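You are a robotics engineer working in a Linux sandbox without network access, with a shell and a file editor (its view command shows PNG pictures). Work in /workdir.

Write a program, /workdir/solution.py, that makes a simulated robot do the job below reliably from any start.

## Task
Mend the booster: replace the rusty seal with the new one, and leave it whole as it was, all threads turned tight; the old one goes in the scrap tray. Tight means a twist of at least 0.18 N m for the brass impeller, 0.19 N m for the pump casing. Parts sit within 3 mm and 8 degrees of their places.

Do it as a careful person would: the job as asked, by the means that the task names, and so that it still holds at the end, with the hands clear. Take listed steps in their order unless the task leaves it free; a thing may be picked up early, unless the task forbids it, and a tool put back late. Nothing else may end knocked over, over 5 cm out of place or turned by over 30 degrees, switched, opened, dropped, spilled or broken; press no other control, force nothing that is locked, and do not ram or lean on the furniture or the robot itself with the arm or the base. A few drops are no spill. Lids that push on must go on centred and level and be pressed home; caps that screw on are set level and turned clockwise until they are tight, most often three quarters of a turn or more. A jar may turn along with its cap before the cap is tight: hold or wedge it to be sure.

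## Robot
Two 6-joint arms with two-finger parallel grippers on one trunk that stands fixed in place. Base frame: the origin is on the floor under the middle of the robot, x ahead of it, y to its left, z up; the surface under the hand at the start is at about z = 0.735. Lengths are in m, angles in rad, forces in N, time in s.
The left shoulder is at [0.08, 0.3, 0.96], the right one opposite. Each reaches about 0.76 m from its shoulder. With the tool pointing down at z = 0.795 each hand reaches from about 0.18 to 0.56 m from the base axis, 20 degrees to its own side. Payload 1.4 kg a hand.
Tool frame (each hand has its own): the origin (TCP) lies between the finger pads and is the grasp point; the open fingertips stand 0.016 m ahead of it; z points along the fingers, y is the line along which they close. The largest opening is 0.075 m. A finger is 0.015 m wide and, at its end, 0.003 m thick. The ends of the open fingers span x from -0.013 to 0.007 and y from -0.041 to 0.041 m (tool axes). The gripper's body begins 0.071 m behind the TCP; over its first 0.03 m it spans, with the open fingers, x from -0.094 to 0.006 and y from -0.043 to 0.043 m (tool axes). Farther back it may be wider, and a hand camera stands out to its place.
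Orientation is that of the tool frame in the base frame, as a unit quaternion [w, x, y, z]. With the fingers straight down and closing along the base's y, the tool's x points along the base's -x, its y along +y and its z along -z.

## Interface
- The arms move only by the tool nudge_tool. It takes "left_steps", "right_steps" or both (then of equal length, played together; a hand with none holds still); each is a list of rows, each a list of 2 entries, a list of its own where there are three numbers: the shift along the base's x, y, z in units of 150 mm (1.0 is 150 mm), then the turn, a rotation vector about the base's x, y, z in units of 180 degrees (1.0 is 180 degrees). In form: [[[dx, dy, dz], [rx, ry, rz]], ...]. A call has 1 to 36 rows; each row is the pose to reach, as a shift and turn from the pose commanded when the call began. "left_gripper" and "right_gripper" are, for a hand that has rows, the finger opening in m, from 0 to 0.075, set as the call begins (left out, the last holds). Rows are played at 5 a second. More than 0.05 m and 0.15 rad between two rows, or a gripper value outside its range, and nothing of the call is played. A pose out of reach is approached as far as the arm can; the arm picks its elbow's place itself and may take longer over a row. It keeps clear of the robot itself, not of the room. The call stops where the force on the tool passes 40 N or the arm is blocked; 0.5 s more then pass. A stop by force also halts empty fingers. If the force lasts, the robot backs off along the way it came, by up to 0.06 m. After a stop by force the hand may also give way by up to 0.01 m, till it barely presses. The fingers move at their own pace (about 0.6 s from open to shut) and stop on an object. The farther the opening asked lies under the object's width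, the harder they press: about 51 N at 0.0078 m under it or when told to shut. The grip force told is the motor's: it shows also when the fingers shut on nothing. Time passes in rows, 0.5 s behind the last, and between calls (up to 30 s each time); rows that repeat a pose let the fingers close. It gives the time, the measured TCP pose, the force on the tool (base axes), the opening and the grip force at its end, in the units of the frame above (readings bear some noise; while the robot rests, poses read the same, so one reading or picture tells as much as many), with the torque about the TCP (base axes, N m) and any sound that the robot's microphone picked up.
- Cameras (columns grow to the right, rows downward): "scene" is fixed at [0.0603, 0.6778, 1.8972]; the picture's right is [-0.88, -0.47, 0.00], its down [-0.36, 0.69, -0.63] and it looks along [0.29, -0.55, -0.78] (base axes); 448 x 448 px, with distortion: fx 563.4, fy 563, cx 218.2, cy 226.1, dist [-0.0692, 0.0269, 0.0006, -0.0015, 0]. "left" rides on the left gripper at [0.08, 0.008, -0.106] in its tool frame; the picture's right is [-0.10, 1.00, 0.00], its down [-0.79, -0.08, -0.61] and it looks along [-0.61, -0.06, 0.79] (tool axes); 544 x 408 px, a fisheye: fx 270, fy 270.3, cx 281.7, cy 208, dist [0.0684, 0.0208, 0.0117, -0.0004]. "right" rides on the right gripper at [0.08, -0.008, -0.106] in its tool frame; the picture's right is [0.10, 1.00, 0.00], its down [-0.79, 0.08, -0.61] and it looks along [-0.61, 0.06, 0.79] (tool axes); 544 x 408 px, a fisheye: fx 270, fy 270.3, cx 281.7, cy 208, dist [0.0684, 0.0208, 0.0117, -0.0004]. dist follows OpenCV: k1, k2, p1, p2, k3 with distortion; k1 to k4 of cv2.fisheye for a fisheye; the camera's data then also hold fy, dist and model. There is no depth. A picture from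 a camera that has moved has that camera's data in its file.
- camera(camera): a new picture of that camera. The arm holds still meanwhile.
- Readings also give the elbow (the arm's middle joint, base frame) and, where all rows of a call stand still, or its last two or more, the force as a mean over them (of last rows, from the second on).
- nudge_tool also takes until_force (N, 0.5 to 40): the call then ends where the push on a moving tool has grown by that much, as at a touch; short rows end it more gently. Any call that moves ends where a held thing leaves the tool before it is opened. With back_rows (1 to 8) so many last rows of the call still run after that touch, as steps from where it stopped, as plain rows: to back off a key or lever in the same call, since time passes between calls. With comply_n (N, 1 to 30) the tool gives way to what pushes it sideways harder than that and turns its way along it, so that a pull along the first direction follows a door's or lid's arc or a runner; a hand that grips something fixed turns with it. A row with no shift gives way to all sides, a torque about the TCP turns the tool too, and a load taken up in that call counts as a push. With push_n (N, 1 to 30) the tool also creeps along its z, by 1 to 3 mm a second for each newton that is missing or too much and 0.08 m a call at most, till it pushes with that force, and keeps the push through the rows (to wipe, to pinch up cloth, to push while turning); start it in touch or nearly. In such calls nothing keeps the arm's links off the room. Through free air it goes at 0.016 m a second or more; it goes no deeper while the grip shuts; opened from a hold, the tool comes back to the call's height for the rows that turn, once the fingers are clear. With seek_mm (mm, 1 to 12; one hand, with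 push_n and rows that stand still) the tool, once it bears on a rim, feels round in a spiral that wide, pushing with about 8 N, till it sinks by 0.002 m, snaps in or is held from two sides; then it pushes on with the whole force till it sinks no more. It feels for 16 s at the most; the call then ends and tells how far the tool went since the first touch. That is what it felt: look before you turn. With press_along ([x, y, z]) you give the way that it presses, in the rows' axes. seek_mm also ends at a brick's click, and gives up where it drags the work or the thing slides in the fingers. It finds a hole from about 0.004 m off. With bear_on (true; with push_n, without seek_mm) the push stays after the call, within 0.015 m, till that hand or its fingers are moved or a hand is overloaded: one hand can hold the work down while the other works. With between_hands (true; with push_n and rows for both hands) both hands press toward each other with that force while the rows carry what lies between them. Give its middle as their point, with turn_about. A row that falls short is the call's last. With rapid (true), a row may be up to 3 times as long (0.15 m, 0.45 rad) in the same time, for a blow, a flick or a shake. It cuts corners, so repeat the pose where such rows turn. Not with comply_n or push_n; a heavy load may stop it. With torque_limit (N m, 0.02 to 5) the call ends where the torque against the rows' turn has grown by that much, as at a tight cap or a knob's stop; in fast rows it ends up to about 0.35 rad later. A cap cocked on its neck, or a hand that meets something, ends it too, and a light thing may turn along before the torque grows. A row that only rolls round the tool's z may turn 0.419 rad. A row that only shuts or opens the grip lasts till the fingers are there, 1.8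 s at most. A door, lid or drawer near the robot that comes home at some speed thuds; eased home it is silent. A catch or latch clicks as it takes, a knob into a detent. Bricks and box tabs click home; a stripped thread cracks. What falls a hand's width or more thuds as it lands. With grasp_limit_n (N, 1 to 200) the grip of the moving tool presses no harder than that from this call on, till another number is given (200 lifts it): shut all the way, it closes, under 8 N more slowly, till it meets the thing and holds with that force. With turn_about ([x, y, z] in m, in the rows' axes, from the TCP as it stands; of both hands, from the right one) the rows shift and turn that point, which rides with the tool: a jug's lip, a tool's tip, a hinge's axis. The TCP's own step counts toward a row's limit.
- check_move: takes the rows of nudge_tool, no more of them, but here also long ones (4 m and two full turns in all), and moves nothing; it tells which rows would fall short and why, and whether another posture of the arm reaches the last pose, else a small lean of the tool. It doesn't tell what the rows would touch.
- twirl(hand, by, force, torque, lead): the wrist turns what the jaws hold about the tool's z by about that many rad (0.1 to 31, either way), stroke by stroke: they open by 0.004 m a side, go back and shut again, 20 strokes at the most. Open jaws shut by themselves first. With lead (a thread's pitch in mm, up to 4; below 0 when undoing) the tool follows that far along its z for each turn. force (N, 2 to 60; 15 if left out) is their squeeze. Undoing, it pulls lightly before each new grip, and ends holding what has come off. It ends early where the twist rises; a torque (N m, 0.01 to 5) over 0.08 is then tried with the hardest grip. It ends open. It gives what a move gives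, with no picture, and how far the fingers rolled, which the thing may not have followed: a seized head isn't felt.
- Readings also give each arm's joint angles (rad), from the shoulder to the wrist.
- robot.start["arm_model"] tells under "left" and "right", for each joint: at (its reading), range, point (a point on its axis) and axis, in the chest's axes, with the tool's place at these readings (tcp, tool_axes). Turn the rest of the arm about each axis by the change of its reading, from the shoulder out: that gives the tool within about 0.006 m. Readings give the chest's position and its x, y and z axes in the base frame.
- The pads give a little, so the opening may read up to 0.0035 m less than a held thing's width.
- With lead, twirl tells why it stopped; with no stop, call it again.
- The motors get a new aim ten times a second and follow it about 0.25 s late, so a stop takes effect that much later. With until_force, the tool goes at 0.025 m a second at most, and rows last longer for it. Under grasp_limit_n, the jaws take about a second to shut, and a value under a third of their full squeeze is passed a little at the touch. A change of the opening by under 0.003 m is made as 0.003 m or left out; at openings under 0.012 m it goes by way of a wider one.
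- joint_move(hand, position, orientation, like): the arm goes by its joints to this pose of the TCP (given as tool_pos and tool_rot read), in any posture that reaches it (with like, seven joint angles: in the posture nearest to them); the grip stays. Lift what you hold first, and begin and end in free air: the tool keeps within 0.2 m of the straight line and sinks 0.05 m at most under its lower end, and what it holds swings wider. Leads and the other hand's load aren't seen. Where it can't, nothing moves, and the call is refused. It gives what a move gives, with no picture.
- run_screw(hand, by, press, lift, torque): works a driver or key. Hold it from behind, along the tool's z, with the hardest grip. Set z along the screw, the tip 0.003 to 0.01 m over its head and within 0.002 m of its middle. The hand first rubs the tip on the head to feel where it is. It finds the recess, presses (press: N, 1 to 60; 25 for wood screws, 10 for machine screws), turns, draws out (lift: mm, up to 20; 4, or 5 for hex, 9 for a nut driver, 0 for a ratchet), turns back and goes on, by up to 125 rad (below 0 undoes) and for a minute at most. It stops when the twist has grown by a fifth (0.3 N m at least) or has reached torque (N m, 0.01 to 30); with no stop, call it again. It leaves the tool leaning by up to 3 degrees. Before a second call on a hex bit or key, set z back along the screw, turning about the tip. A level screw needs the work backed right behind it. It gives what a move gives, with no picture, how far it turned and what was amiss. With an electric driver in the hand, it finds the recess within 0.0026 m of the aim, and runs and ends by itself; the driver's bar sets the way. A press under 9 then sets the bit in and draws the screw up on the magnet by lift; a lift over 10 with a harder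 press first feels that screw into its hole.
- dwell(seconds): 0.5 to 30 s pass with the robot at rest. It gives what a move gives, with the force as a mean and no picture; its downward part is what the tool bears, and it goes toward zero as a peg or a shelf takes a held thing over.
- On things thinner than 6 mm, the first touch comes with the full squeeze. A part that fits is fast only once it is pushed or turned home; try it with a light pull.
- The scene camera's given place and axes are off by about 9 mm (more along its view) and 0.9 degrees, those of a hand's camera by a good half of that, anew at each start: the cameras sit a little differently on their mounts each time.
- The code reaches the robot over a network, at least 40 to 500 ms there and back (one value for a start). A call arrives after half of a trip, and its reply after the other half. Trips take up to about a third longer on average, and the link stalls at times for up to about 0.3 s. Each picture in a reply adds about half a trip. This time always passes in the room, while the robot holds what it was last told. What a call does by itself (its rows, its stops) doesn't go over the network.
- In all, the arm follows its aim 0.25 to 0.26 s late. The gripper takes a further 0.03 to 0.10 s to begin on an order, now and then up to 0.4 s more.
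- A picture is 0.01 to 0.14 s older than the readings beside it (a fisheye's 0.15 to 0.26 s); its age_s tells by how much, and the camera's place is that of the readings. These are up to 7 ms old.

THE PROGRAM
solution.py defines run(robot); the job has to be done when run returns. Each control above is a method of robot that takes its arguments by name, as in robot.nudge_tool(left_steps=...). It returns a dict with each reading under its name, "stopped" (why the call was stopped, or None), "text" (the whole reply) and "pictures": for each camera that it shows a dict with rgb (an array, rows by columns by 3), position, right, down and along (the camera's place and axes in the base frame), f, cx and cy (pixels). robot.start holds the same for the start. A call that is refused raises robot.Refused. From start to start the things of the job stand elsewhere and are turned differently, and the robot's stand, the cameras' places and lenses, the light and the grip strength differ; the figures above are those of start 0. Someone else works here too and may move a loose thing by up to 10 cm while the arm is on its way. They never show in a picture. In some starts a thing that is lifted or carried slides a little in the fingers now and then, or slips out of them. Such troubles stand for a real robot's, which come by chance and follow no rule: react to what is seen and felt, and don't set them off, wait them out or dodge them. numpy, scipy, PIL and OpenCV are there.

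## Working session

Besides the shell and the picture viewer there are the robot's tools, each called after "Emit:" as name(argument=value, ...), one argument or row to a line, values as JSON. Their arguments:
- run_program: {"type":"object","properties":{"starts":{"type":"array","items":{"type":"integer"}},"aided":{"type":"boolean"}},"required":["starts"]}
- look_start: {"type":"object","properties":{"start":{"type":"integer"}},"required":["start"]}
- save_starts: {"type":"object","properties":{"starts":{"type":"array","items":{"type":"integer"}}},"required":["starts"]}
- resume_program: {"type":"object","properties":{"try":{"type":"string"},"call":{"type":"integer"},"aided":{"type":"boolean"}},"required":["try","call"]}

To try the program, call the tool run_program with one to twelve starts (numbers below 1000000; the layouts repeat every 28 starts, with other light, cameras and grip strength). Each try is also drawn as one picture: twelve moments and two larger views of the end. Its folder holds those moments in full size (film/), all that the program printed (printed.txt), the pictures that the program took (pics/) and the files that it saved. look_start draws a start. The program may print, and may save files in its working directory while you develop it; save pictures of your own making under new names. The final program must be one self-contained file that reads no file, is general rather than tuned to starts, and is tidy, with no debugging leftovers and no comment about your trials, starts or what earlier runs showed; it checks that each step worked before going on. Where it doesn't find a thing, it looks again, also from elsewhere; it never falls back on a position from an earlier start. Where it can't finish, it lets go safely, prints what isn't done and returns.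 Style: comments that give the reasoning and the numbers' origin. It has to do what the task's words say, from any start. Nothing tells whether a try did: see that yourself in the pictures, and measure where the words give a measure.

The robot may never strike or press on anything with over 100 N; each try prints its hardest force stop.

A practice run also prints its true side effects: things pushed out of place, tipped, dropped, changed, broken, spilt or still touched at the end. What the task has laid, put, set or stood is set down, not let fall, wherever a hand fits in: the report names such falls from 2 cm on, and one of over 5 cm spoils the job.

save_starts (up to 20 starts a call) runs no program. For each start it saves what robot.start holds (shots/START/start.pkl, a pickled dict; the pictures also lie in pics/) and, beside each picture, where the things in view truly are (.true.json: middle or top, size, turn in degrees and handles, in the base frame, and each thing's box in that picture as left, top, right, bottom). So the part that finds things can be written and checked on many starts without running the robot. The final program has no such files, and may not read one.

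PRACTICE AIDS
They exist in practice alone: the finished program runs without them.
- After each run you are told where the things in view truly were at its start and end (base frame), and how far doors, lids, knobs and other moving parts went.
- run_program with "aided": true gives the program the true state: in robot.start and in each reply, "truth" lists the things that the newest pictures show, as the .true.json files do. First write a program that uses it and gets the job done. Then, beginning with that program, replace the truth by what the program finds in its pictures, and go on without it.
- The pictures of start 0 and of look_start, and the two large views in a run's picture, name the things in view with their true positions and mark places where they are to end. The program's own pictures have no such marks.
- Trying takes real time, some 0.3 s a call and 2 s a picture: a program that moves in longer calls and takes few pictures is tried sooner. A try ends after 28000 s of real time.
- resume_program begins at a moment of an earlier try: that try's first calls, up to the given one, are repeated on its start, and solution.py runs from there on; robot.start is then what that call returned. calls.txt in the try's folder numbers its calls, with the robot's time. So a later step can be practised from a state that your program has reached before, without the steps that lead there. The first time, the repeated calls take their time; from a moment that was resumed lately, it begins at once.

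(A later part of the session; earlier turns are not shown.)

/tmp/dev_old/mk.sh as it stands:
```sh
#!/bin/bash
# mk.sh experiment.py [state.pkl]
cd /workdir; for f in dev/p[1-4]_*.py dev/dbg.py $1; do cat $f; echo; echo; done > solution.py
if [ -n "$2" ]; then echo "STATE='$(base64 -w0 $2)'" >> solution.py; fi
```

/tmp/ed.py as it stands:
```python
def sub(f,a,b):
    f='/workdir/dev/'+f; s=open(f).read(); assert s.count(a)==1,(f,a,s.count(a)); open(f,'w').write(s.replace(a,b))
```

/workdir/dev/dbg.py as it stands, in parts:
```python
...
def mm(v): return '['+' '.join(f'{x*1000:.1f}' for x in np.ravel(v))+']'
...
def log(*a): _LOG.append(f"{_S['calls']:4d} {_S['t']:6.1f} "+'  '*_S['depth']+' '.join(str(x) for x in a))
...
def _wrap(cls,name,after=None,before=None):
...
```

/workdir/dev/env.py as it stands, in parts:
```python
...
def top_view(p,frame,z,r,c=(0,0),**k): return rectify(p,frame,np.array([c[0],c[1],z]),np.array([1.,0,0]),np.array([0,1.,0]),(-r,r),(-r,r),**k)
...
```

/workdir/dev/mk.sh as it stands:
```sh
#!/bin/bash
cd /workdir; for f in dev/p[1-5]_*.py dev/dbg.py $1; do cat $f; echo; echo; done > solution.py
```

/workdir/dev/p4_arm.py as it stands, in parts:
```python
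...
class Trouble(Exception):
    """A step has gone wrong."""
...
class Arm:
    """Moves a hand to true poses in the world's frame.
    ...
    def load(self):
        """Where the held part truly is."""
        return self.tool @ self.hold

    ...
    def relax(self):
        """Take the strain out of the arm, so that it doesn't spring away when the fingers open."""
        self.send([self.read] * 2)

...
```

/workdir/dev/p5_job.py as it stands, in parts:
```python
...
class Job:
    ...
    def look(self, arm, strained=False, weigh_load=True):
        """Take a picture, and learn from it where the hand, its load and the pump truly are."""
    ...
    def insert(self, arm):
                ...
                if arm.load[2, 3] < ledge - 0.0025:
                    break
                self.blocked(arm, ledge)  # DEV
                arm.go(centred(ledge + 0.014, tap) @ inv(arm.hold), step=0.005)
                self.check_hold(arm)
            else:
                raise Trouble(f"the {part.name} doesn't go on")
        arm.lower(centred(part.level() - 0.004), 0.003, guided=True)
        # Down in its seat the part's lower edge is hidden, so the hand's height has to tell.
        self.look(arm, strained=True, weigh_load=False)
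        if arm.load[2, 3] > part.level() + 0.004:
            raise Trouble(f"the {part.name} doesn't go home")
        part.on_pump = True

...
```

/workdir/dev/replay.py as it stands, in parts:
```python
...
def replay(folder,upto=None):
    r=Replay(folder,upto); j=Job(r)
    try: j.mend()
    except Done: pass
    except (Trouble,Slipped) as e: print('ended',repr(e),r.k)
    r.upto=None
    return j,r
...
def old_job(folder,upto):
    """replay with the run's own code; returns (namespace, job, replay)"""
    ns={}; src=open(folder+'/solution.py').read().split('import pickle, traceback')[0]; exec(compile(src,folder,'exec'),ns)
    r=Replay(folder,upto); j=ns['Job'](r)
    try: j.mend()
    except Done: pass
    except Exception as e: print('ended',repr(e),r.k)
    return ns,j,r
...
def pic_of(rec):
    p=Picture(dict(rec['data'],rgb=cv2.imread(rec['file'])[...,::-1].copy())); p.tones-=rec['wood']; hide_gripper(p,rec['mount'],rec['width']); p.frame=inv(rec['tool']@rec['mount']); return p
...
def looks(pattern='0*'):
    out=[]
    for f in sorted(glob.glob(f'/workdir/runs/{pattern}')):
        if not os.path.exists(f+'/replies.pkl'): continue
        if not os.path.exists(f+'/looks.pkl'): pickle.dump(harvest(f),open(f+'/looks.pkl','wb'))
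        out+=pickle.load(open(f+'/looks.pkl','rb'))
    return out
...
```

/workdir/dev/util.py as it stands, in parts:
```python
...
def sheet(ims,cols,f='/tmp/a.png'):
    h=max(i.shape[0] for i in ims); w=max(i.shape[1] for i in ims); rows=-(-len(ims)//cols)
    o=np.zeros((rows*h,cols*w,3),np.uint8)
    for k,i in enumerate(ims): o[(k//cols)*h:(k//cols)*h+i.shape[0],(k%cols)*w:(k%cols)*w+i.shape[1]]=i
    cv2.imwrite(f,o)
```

```bash
cd /workdir; python - <<'E'
exec(open('/tmp/ed.py').read())
sub('p5_job.py','''        # Down in its seat the part's lower edge is hidden, so the hand's height has to tell.
        self.look(arm, strained=True, weigh_load=False)''','''        # Within the collar a part's lower edge is hidden, so there the hand's height has to tell.
        self.look(arm, strained=True, weigh_load=bool(part.thread))''')
E
cat > dev/sab.py <<'E'
# practice only: lets go of carried parts now and then, to exercise the recovery
_SAB=dict(p=0.6,most=5,n=0,due=None,rng=None,only=None)
_send0=Arm.send
def _armed(j,r,pre,arm,part,frame):
    if _SAB['rng'] is None: _SAB['rng']=np.random.default_rng(int(abs(_REP[0]['left_tool_pos'][0]*1e4+_REP[0]['right_tool_pos'][2]*1e8))+globals().get('_SEED',0))
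    g=_SAB['rng']; _SAB['due']=None
    if r and _SAB['n']<_SAB['most'] and g.random()<_SAB['p'] and (not _SAB['only'] or part.name in _SAB['only']):
        _SAB['due']=g.uniform(.025,.09) if g.random()<.35 else g.uniform(.09,.4)
_wrap(Job,'grip',_armed)
def _send(arm,commands,grip=None,**opt):
    part=arm.part
    if part and not part.on_pump and grip is None and not opt and _SAB['due'] is not None:
        last=arm.command
        for k,c in enumerate(commands):
            _SAB['due']-=np.linalg.norm((c-last)[:3,3]); last=c
            if _SAB['due']<0:
                _SAB['due']=None; _SAB['n']+=1
                if k: _send0(arm,commands[:k])
                log('DROP',part.name,mm(arm.load[:3,3]),'row',k,'of',len(commands))
                arm.part,arm.hold=None,np.eye(4)
                _send0(arm,(commands[k:k+2]+commands[-1:]*2)[:2],min(part.width+0.014,0.075)); arm.relax()
                part.on_pump=False
                raise Trouble(f"the {part.name} is dropped on purpose")
    return _send0(arm,commands,grip,**opt)
Arm.send=_send
E
dev/mk.sh dev/sab.py
```

```text
(no output)
```

Emit:
run_program(
  starts=[0,1,2,3,4,5],
  aided=true,
)

```text
start 0: the program ran to its end; ended at 226 s after 116 calls; force stops 0; side effects: none; picture: runs/030_start0/film.png
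truly, at the start (base frame, m): new seal middle [0.398, 0.193, 0.757], turned 146.0 degrees; pump casing middle [0.432, 0.0, 0.876], turned -90.0 degrees; scrap tray top [0.502, -0.255, 0.751], turned -90.0 degrees; scrap tray middle [0.502, -0.255, 0.759], turned -90.0 degrees; booster pump body middle [0.439, 0.0, 0.808], turned -90.0 degrees; seal repair kit board middle [0.432, 0.0, 0.757], turned -90.0 degrees; seal repair leaflet middle [0.744, -0.038, 0.868], turned -91.0 degrees
truly, at the end (base frame, m): new seal middle [0.398, 0.193, 0.757], turned 146.0 degrees; white diffuser middle [0.432, 0.0, 0.863], turned -90.0 degrees; brass impeller middle [0.432, 0.0, 0.866], turned -90.0 degrees; pump casing middle [0.337, -0.116, 0.783], turned -73.0 degrees; scrap tray top [0.502, -0.255, 0.751], turned -90.0 degrees; booster pump body middle [0.439, 0.0, 0.808], turned -90.0 degrees; seal repair kit board middle [0.432, 0.0, 0.757], turned -90.0 degrees; scrap tray middle [0.502, -0.255, 0.759], turned -90.0 degrees
Not done: no hand gets at the casing
 116  225.4 TRUTH casing [-95.0 -116.0 783.0] t0 y-73.0 | diffuser [0.0 0.0 863.0] t0 y-90.0 | impeller [0.0 0.0 866.0] t0 y-90.0 | new seal [-34.0 193.0 757.0] t0 y146.0
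  76  179.2 TROUBLE the casing slips out of the fingers
  84  191.6       FOUND casing [-94.7 -115.9 756.7] lean [179.3] [53.0] err [0.3 0.1 -26.3] ttilt 0 tyaw -73.0 1.24 views 2
  84  191.6 TROUBLE no hand gets at the casing
  88  199.8 TROUBLE no hand gets at the casing
  92  203.5 TROUBLE no hand gets at the casing
  96  207.2 TROUBLE no hand gets at the casing
 100  210.8 TROUBLE no hand gets at the casing
 104  214.5 TROUBLE no hand gets at the casing
 108  218.1 TROUBLE no hand gets at the casing
 112  221.7 TROUBLE no hand gets at the casing
 116  225.4 TROUBLE no hand gets at the casing
calls 116 pics 24 t 225.4 cpu 14

start 1: the program ran to its end; ended at 375 s after 201 calls; force stops 0; side effects: none; picture: runs/030_start1/film.png
truly, at the start (base frame, m): new seal middle [0.38, 0.07, 0.757], turned -12.0 degrees; pump casing middle [0.432, -0.05, 0.876], turned -90.0 degrees; scrap tray top [0.502, -0.305, 0.751], turned -90.0 degrees; scrap tray middle [0.502, -0.305, 0.759], turned -90.0 degrees; booster pump body middle [0.439, -0.05, 0.808], turned -90.0 degrees; seal repair kit board middle [0.432, -0.05, 0.757], turned -90.0 degrees; seal repair leaflet middle [0.784, -0.137, 0.868], turned -74.0 degrees
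truly, at the end (base frame, m): new seal middle [0.38, 0.07, 0.757], turned -12.0 degrees; white diffuser middle [0.386, -0.213, 0.833], turned -112.0 degrees; brass impeller middle [0.432, -0.05, 0.866], turned -90.0 degrees; pump casing middle [0.374, -0.209, 0.783], turned -74.0 degrees; scrap tray top [0.502, -0.305, 0.751], turned -90.0 degrees; booster pump body middle [0.439, -0.05, 0.808], turned -90.0 degrees; seal repair kit board middle [0.432, -0.05, 0.757], turned -90.0 degrees; seal repair leaflet middle [0.784, -0.137, 0.868], turned -74.0 degrees; scrap tray middle [0.502, -0.305, 0.759], turned -90.0 degrees
Not done: no hand gets at the diffuser
 201  374.9 TRUTH casing [-58.0 -159.0 783.0] t0 y-74.0 | diffuser [-46.0 -163.0 833.0] t20 y-112.0 | impeller [0.0 0.0 866.0] t0 y-90.0 | rusty seal [0.0 0.0 849.0] t0 y-90.0 | new seal [-52.0 120.0 757.0] t0 y-12.0
  79  183.0 TROUBLE the casing is dropped on purpose
  87  196.4       FOUND casing [-45.5 -115.6 782.4] lean [0.0] [0.0] err [0.5 -0.6 -0.6] ttilt 0 tyaw -68.0 1.24 views 2
 102  223.4 TROUBLE the casing is dropped on purpose
 110  237.0       FOUND casing [-64.4 -122.6 781.7] lean [0.0] [0.0] err [0.6 0.4 -1.3] ttilt 0 tyaw -68.0 1.22 views 2
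 157  315.0 TROUBLE the diffuser is dropped on purpose
 169  341.2       FOUND diffuser [251.1 18.5 757.6] lean [100.0] [-64.2] err [297.1 181.5 -75.4] ttilt 20 tyaw -112.0 0.81 views 4
 169  341.2 TROUBLE no hand gets at the diffuser
 173  349.3 TROUBLE no hand gets at the diffuser
 177  352.9 TROUBLE no hand gets at the diffuser
 181  356.6 TROUBLE no hand gets at the diffuser
 185  360.2 TROUBLE no hand gets at the diffuser
 189  363.9 TROUBLE no hand gets at the diffuser
 193  367.4 TROUBLE no hand gets at the diffuser
 197  371.0 TROUBLE no hand gets at the diffuser
 201  374.9 TROUBLE no hand gets at the diffuser
calls 201 pics 40 t 374.9 cpu 46

start 2: the program ran to its end; ended at 633 s after 303 calls; force stops 0; side effects: none; picture: runs/030_start2/film.png
truly, at the start (base frame, m): new seal middle [0.281, 0.214, 0.757], turned 151.0 degrees; brass impeller middle [0.382, 0.05, 0.866], turned -90.0 degrees; pump casing middle [0.382, 0.05, 0.876], turned -90.0 degrees; scrap tray top [0.452, -0.205, 0.751], turned -90.0 degrees; scrap tray middle [0.452, -0.205, 0.759], turned -90.0 degrees; booster pump body middle [0.389, 0.05, 0.808], turned -90.0 degrees; seal repair kit board middle [0.382, 0.05, 0.757], turned -90.0 degrees; seal repair leaflet middle [0.743, 0.107, 0.868], turned -86.0 degrees
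truly, at the end (base frame, m): new seal middle [0.281, 0.214, 0.757], turned 151.0 degrees; white diffuser middle [0.363, 0.309, 0.771], turned -47.0 degrees; brass impeller middle [0.394, 0.123, 0.76], turned 30.0 degrees; pump casing middle [0.423, 0.211, 0.783], turned -46.0 degrees; rusty seal middle [0.382, 0.05, 0.849], turned -90.0 degrees; scrap tray top [0.452, -0.205, 0.751], turned -90.0 degrees; scrap tray middle [0.452, -0.205, 0.759], turned -90.0 degrees; booster pump body middle [0.389, 0.05, 0.808], turned -90.0 degrees; seal repair kit board middle [0.382, 0.05, 0.757], turned -90.0 degrees
Not done: no hand gets at the impeller
 303  632.6 TRUTH casing [41.0 161.0 783.0] t0 y-46.0 | diffuser [-19.0 259.0 771.0] t0 y-47.0 | impeller [12.0 73.0 760.0] t162 y30.0 | rusty seal [0.0 0.0 849.0] t0 y-90.0 | new seal [-101.0 164.0 757.0] t0 y151.0
 109  244.7 TROUBLE the diffuser is dropped on purpose
 117  258.2       FOUND diffuser [-22.0 258.3 769.9] lean [0.0] [0.0] err [1.0 1.3 -1.1] ttilt 0 tyaw -47.0 1.30 views 2
 143  298.1 TROUBLE the diffuser is dropped on purpose
 151  314.3       FOUND diffuser [-17.4 262.7 768.6] lean [0.0] [0.0] err [1.6 1.7 -2.4] ttilt 0 tyaw -46.0 1.31 views 2
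 263  583.6 TROUBLE the impeller is dropped on purpose
 271  595.7       FOUND impeller [13.4 69.1 755.1] lean [161.6] [-89.0] err [1.4 -3.9 -4.9] ttilt 162 tyaw 30.0 1.30 views 2
 271  595.7 TROUBLE no hand gets at the impeller
 275  602.9 TROUBLE no hand gets at the impeller
 279  607.2 TROUBLE no hand gets at the impeller
 283  611.4 TROUBLE no hand gets at the impeller
 287  615.6 TROUBLE no hand gets at the impeller
 291  619.9 TROUBLE no hand gets at the impeller
 295  624.1 TROUBLE no hand gets at the impeller
 299  628.4 TROUBLE no hand gets at the impeller
 303  632.6 TROUBLE no hand gets at the impeller
calls 303 pics 50 t 632.6 cpu 30

start 3: the program ran to its end; ended at 452 s after 227 calls; force stops 0; side effects: bp diffuser on the floor; picture: runs/030_start3/film.png
truly, at the start (base frame, m): new seal middle [0.416, 0.284, 0.757], turned -114.0 degrees; pump casing middle [0.432, 0.05, 0.876], turned -90.0 degrees; scrap tray middle [0.502, -0.205, 0.759], turned -90.0 degrees; booster pump body middle [0.439, 0.05, 0.808], turned -90.0 degrees; seal repair kit board middle [0.432, 0.05, 0.757], turned -90.0 degrees
truly, at the end (base frame, m): new seal middle [0.416, 0.284, 0.757], turned -114.0 degrees; white diffuser middle [0.087, 0.256, 0.033], turned -36.0 degrees; brass impeller middle [0.432, 0.05, 0.866], turned -90.0 degrees; pump casing middle [0.472, 0.214, 0.783], turned 24.0 degrees; rusty seal middle [0.432, 0.05, 0.849], turned -90.0 degrees; scrap tray top [0.502, -0.205, 0.751], turned -90.0 degrees; booster pump body middle [0.439, 0.05, 0.808], turned -90.0 degrees; seal repair kit board middle [0.432, 0.05, 0.757], turned -90.0 degrees; scrap tray middle [0.502, -0.205, 0.759], turned -90.0 degrees
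Not done: no hand gets at the diffuser
 227  451.8 TRUTH casing [40.0 164.0 783.0] t0 y24.0 | diffuser [-345.0 206.0 33.0] t127 y-36.0 | impeller [0.0 0.0 866.0] t0 y-90.0 | rusty seal [0.0 0.0 849.0] t0 y-90.0 | new seal [-16.0 234.0 757.0] t0 y-114.0
  76  183.3 TROUBLE the casing is dropped on purpose
  84  198.2       FOUND casing [52.9 260.7 787.7] lean [89.7] [-95.3] err [-1.1 -0.3 0.7] ttilt 90 tyaw -5.0 0.92 views 2
 159  326.4       FOUND casing [40.2 163.4 757.2] lean [178.5] [-97.6] err [1.2 -0.6 -25.8] ttilt 0 tyaw 24.0 1.32 views 2
 178  366.2 TROUBLE the diffuser is dropped on purpose
 195  413.6       FOUND diffuser [230.3 -167.3 775.8] lean [91.2] [-103.8] err [575.3 -373.3 742.8] ttilt 126 tyaw -36.0 0.70 views 6
 195  413.6 TROUBLE no hand gets at the diffuser
 199  423.1 TROUBLE no hand gets at the diffuser
 203  427.2 TROUBLE no hand gets at the diffuser
 207  431.3 TROUBLE no hand gets at the diffuser
 211  435.4 TROUBLE no hand gets at the diffuser
 215  439.4 TROUBLE no hand gets at the diffuser
 219  443.5 TROUBLE no hand gets at the diffuser
 223  447.6 TROUBLE no hand gets at the diffuser
 227  451.8 TROUBLE no hand gets at the diffuser
calls 227 pics 43 t 451.8 cpu 61

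start 4: the program ran to its end; ended at 774 s after 327 calls; force stops 0; side effects: bp seal worn was dropped, not set down; picture: runs/030_start4/film.png
truly, at the start (base frame, m): new seal middle [0.303, 0.211, 0.757], turned -132.0 degrees; pump casing middle [0.432, 0.0, 0.876], turned -90.0 degrees; scrap tray top [0.502, -0.255, 0.751], turned -90.0 degrees; scrap tray middle [0.502, -0.255, 0.759], turned -90.0 degrees; booster pump body middle [0.439, 0.0, 0.808], turned -90.0 degrees; seal repair kit board middle [0.432, 0.0, 0.757], turned -90.0 degrees; seal repair leaflet middle [0.778, -0.093, 0.868], turned -74.0 degrees
truly, at the end (base frame, m): new seal middle [0.303, 0.211, 0.757], turned -132.0 degrees; white diffuser middle [0.358, -0.278, 0.771], turned -124.0 degrees; brass impeller middle [0.491, -0.121, 0.754], turned -12.0 degrees; pump casing middle [0.375, -0.159, 0.783], turned -65.0 degrees; rusty seal middle [0.487, -0.185, 0.757], turned -114.0 degrees; scrap tray top [0.502, -0.255, 0.751], turned -90.0 degrees; scrap tray middle [0.502, -0.255, 0.759], turned -90.0 degrees; booster pump body middle [0.439, 0.0, 0.808], turned -90.0 degrees; seal repair leaflet middle [0.778, -0.093, 0.868], turned -74.0 degrees; seal repair kit board middle [0.432, 0.0, 0.757], turned -90.0 degrees
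Not done: no hand gets at the rusty seal
 327  772.8 TRUTH casing [-57.0 -159.0 783.0] t0 y-65.0 | diffuser [-74.0 -278.0 771.0] t0 y-124.0 | impeller [59.0 -121.0 754.0] t0 y-12.0 | rusty seal [55.0 -185.0 757.0] t0 y-114.0 | new seal [-129.0 211.0 757.0] t0 y-132.0
  84  230.8 TROUBLE the casing is dropped on purpose
  92  248.7       FOUND casing [-61.7 -161.1 781.4] lean [0.0] [0.0] err [0.3 -0.1 -1.6] ttilt 0 tyaw -66.0 1.17 views 2
 232  596.9 TROUBLE the impeller is dropped on purpose
 240  613.7       FOUND impeller [55.8 -107.7 751.8] lean [0.0] [0.0] err [4.8 0.3 -2.2] ttilt 0 tyaw -11.0 1.05 views 2
 283  694.5 TROUBLE the rusty seal is dropped on purpose
 291  709.7       FOUND rusty seal [57.2 -186.5 757.3] lean [0.0] [0.0] err [2.2 -1.5 0.3] ttilt 0 tyaw -114.0 1.12 views 2
 295  721.9 TROUBLE no hand gets at the rusty seal
 299  734.8 TROUBLE no hand gets at the rusty seal
 303  740.3 TROUBLE no hand gets at the rusty seal
 307  745.7 TROUBLE no hand gets at the rusty seal
 311  751.4 TROUBLE no hand gets at the rusty seal
 315  756.8 TROUBLE no hand gets at the rusty seal
 319  762.2 TROUBLE no hand gets at the rusty seal
 323  767.5 TROUBLE no hand gets at the rusty seal
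 327  772.8 TROUBLE no hand gets at the rusty seal
calls 327 pics 58 t 772.8 cpu 43

start 5: the program ran to its end; ended at 628 s after 311 calls; force stops 0; side effects: none; picture: runs/030_start5/film.png
truly, at the start (base frame, m): new seal middle [0.334, 0.097, 0.757], turned 59.0 degrees; brass impeller middle [0.432, -0.1, 0.866], turned -90.0 degrees; pump casing middle [0.432, -0.1, 0.876], turned -90.0 degrees; scrap tray top [0.502, -0.355, 0.751], turned -90.0 degrees; scrap tray middle [0.502, -0.355, 0.759], turned -90.0 degrees; booster pump body middle [0.439, -0.1, 0.808], turned -90.0 degrees; seal repair kit board middle [0.432, -0.1, 0.757], turned -90.0 degrees
truly, at the end (base frame, m): new seal middle [0.334, 0.097, 0.757], turned 59.0 degrees; white diffuser middle [0.357, -0.379, 0.771], turned -132.0 degrees; brass impeller middle [0.493, -0.218, 0.754], turned -21.0 degrees; pump casing middle [0.373, -0.26, 0.783], turned -83.0 degrees; rusty seal middle [0.437, -0.119, 0.854], turned -95.0 degrees; scrap tray top [0.502, -0.355, 0.751], turned -90.0 degrees; booster pump body middle [0.439, -0.1, 0.808], turned -90.0 degrees; seal repair kit board middle [0.432, -0.1, 0.757], turned -90.0 degrees; seal repair leaflet middle [0.768, 0.002, 0.868], turned -95.0 degrees; scrap tray middle [0.502, -0.355, 0.759], turned -90.0 degrees
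Not done: no hand gets at the rusty seal
 311  627.3 TRUTH casing [-59.0 -160.0 783.0] t0 y-83.0 | diffuser [-75.0 -279.0 771.0] t0 y-132.0 | impeller [61.0 -118.0 754.0] t0 y-21.0 | rusty seal [5.0 -19.0 854.0] t15 y-95.0 | new seal [-98.0 197.0 757.0] t0 y59.0
  79  187.8 TROUBLE the casing is dropped on purpose
  87  203.3       FOUND casing [-69.8 -162.0 781.8] lean [0.0] [0.0] err [1.2 -1.0 -1.2] ttilt 0 tyaw -82.0 1.19 views 2
 244  516.3 TROUBLE the rusty seal is dropped on purpose
 253  536.8       FOUND rusty seal ON PUMP 1.03 views 2
 271  570.5 TROUBLE the rusty seal is dropped on purpose
 279  585.5       FOUND rusty seal [7.9 -16.4 851.7] lean [14.2] [117.4] err [2.9 2.6 -2.3] ttilt 15 tyaw -95.0 1.04 views 2
 283  597.8 TROUBLE no hand gets at the rusty seal
 287  603.8 TROUBLE no hand gets at the rusty seal
 291  607.9 TROUBLE no hand gets at the rusty seal
 295  611.8 TROUBLE no hand gets at the rusty seal
 299  615.5 TROUBLE no hand gets at the rusty seal
 303  619.4 TROUBLE no hand gets at the rusty seal
 307  623.4 TROUBLE no hand gets at the rusty seal
 311  627.3 TROUBLE no hand gets at the rusty seal
calls 311 pics 55 t 627.3 cpu 43
```

```bash
cd /workdir; cat > /tmp/b1.py <<'E'
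exec(open('dev/env.py').read()); exec(open('dev/replay.py').read())
ns,j,r=old_job('runs/030_start0',76)
E
sed -n '/^  7[0-9] /,/^  88 /p' runs/030_start0/log.txt | cut -c1-220; ls runs/030_start0/pics | tail -30 | head -12; ls runs/030_start0
```

```text
  70  162.8       grip True w 0.0395 pads-place [-0.4 -0.3 67.9]
  71  167.9     swing [120.9] undone [826.3] lag [-0.1] T -0.02 F [-4.0, -2.1, -1.9] w 0.0395 err [0.9 -2.0 0.1] ttilt 1 tyaw 15.0
  72  169.7     free True [9.0]
  72  169.7     == lift_out right
  74  175.3       look r [-3.4 -4.0 961.8] y39 sh 0.93/237 sur [-1.2 -0.5 0.4] [-0.3 0.5 0.0] pump [0.0 0.0] [-0.0] | LOAD [-2.9 -2.9 893.8] [1.5 1.1] sh 0.86 c 0.93 hold [25.7 1.1 69.1] err [1.0 0.8 0.8] ttilt 2 tyaw -5
  74  175.3     spot [-60.0 -160.0 815.0] [24.1 26.7]
  74  175.3     == put_down right   
  76  179.2         STOP stopped in row 8 (right hand): the held thing left the tool; the commanded pose is now the measured one
  76  179.2 TROUBLE the casing slips out of the fingers
  76  179.2 TRUTH casing [-95.0 -116.0 783.0] t0 y-73.0 | diffuser [0.0 0.0 863.0] t0 y-90.0 | new seal [-34.0 193.0 757.0] t0 y146.0
  76  179.2 == withdraw casing
  80  183.1   look r [-65.8 -159.0 973.6] y25 sh 0.87/358 sur [-2.4 1.0 1.1] [0.4 -0.5 0.2] pump [0.0 0.0] [-0.0]
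  80  183.1   == take_off casing
  80  183.1     == find_part casing
  82  185.1         look r [-71.1 -198.7 995.4] y18 sh 0.89/363 sur [0.8 1.3 0.9] [-0.0 -0.2 -0.2] pump [0.0 0.0] [-0.0]
  84  191.6         look r [-140.1 -103.7 993.6] y40 sh 0.87/362 sur [-0.0 -2.5 -0.3] [-0.2 0.1 -0.1] pump [0.0 0.0] [-0.0]
  84  191.6       FOUND casing [-94.7 -115.9 756.7] lean [179.3] [53.0] err [0.3 0.1 -26.3] ttilt 0 tyaw -73.0 1.24 views 2
  84  191.6     == pick casing
  84  191.6 TROUBLE no hand gets at the casing
  84  191.6 TRUTH casing [-95.0 -116.0 783.0] t0 y-73.0 | diffuser [0.0 0.0 863.0] t0 y-90.0 | impeller [0.0 0.0 866.0] t0 y-90.0 | new seal [-34.0 193.0 757.0] t0 y146.0
  84  191.6 == withdraw casing
  88  199.8   look r [-140.8 -104.2 1002.8] y40 sh 0.86/369 sur [-0.1 0.0 -0.1] [0.1 -0.0 0.0] pump [0.0 0.0] [-0.0]
069_right.json
069_right.png
080_right.json
080_right.png
091_right.json
091_right.png
098_right.json
098_right.png
105_right.json
105_right.png
107_right.json
107_right.png
calls.txt
film
film.png
log.txt
pics
printed.txt
replies.pkl
solution.py
state_100.pkl
state_104.pkl
state_108.pkl
state_112.pkl
state_116.pkl
state_6.pkl
state_76.pkl
state_80.pkl
state_84.pkl
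state_88.pkl
state_92.pkl
state_96.pkl
```

```bash
cd /workdir; sed -n '/^ 279 /,/^ 287 /p' runs/030_start5/log.txt | cut -c1-220; cat > /tmp/b1.py <<'E'
exec(open('dev/env.py').read()); exec(open('dev/replay.py').read())
L=looks('029_start19')
R=[r for r in L if r['part']=='rusty seal']
ims=[]
for r in R[-2:]:
    p=pic_of(r); ims.append(top_view(p,p.frame,0.771,80,c=(0.07,-0.255),S=4))
sheet(ims,2)
print([t for t in R[-1]['truth'].values() if 'tray' in t['name']])
E
python /tmp/b1.py
```

```text
 279  585.5         look r [-69.9 -198.4 961.1] y0 sh 0.87/390 sur [-0.3 0.6 1.3] [0.2 -0.2 0.3] pump [0.0 0.0] [-0.0]
 279  585.5       FOUND rusty seal [7.9 -16.4 851.7] lean [14.2] [117.4] err [2.9 2.6 -2.3] ttilt 15 tyaw -95.0 1.04 views 2
 279  585.5     == pick rusty seal
 279  585.5       plan_pick right [-62.6 43.0]
 281  595.1       look r [5.9 -12.7 919.3] y-63 sh 0.91/224 sur [0.2 2.2 -1.1] [0.1 -0.5 -0.2] pump [0.0 0.0] [-0.0]
 281  595.1       loose rusty seal [4.4 -17.5 855.8] lean [17.2] [108.9] err [-0.6 1.5 1.8] ttilt 15 tyaw -95.0 0.71/0.94-0.05 0.47/0.79-0.05
 283  597.8       look r [8.4 -9.2 892.8] y-71 sh 0.82/267 sur [-0.1 1.3 -0.3] [-0.1 -0.1 0.3] pump [0.0 0.0] [-0.0]
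 283  597.8       loose rusty seal [14.6 -42.7 847.6] lean [77.6] [74.4] err [9.6 -23.7 -6.4] ttilt 15 tyaw -95.0 0.54/0.85-0.05 0.48/0.82-0.05
 283  597.8     == pick rusty seal
 283  597.8 TROUBLE no hand gets at the rusty seal
 283  597.8 TRUTH casing [-59.0 -160.0 783.0] t0 y-83.0 | diffuser [-75.0 -279.0 771.0] t0 y-132.0 | impeller [61.0 -118.0 754.0] t0 y-21.0 | rusty seal [5.0 -19.0 854.0] t15 y-95.0 | new seal [-98.0 197.0 757.0] t0 y59.
 283  597.8 == withdraw rusty seal
 287  603.8   look r [38.2 14.4 932.2] y-71 sh 0.88/253 sur [-0.5 -0.4 0.3] [-0.1 0.4 -0.0] pump [0.0 0.0] [-0.0]
[{'name': 'scrap tray', 'centre': [0.502, -0.305, 0.759], 'size': [0.11, 0.09, 0.024], 'yaw': -90.0, 'tilt': 0, 'foot_top_z': [0.747, 0.771]}]
```

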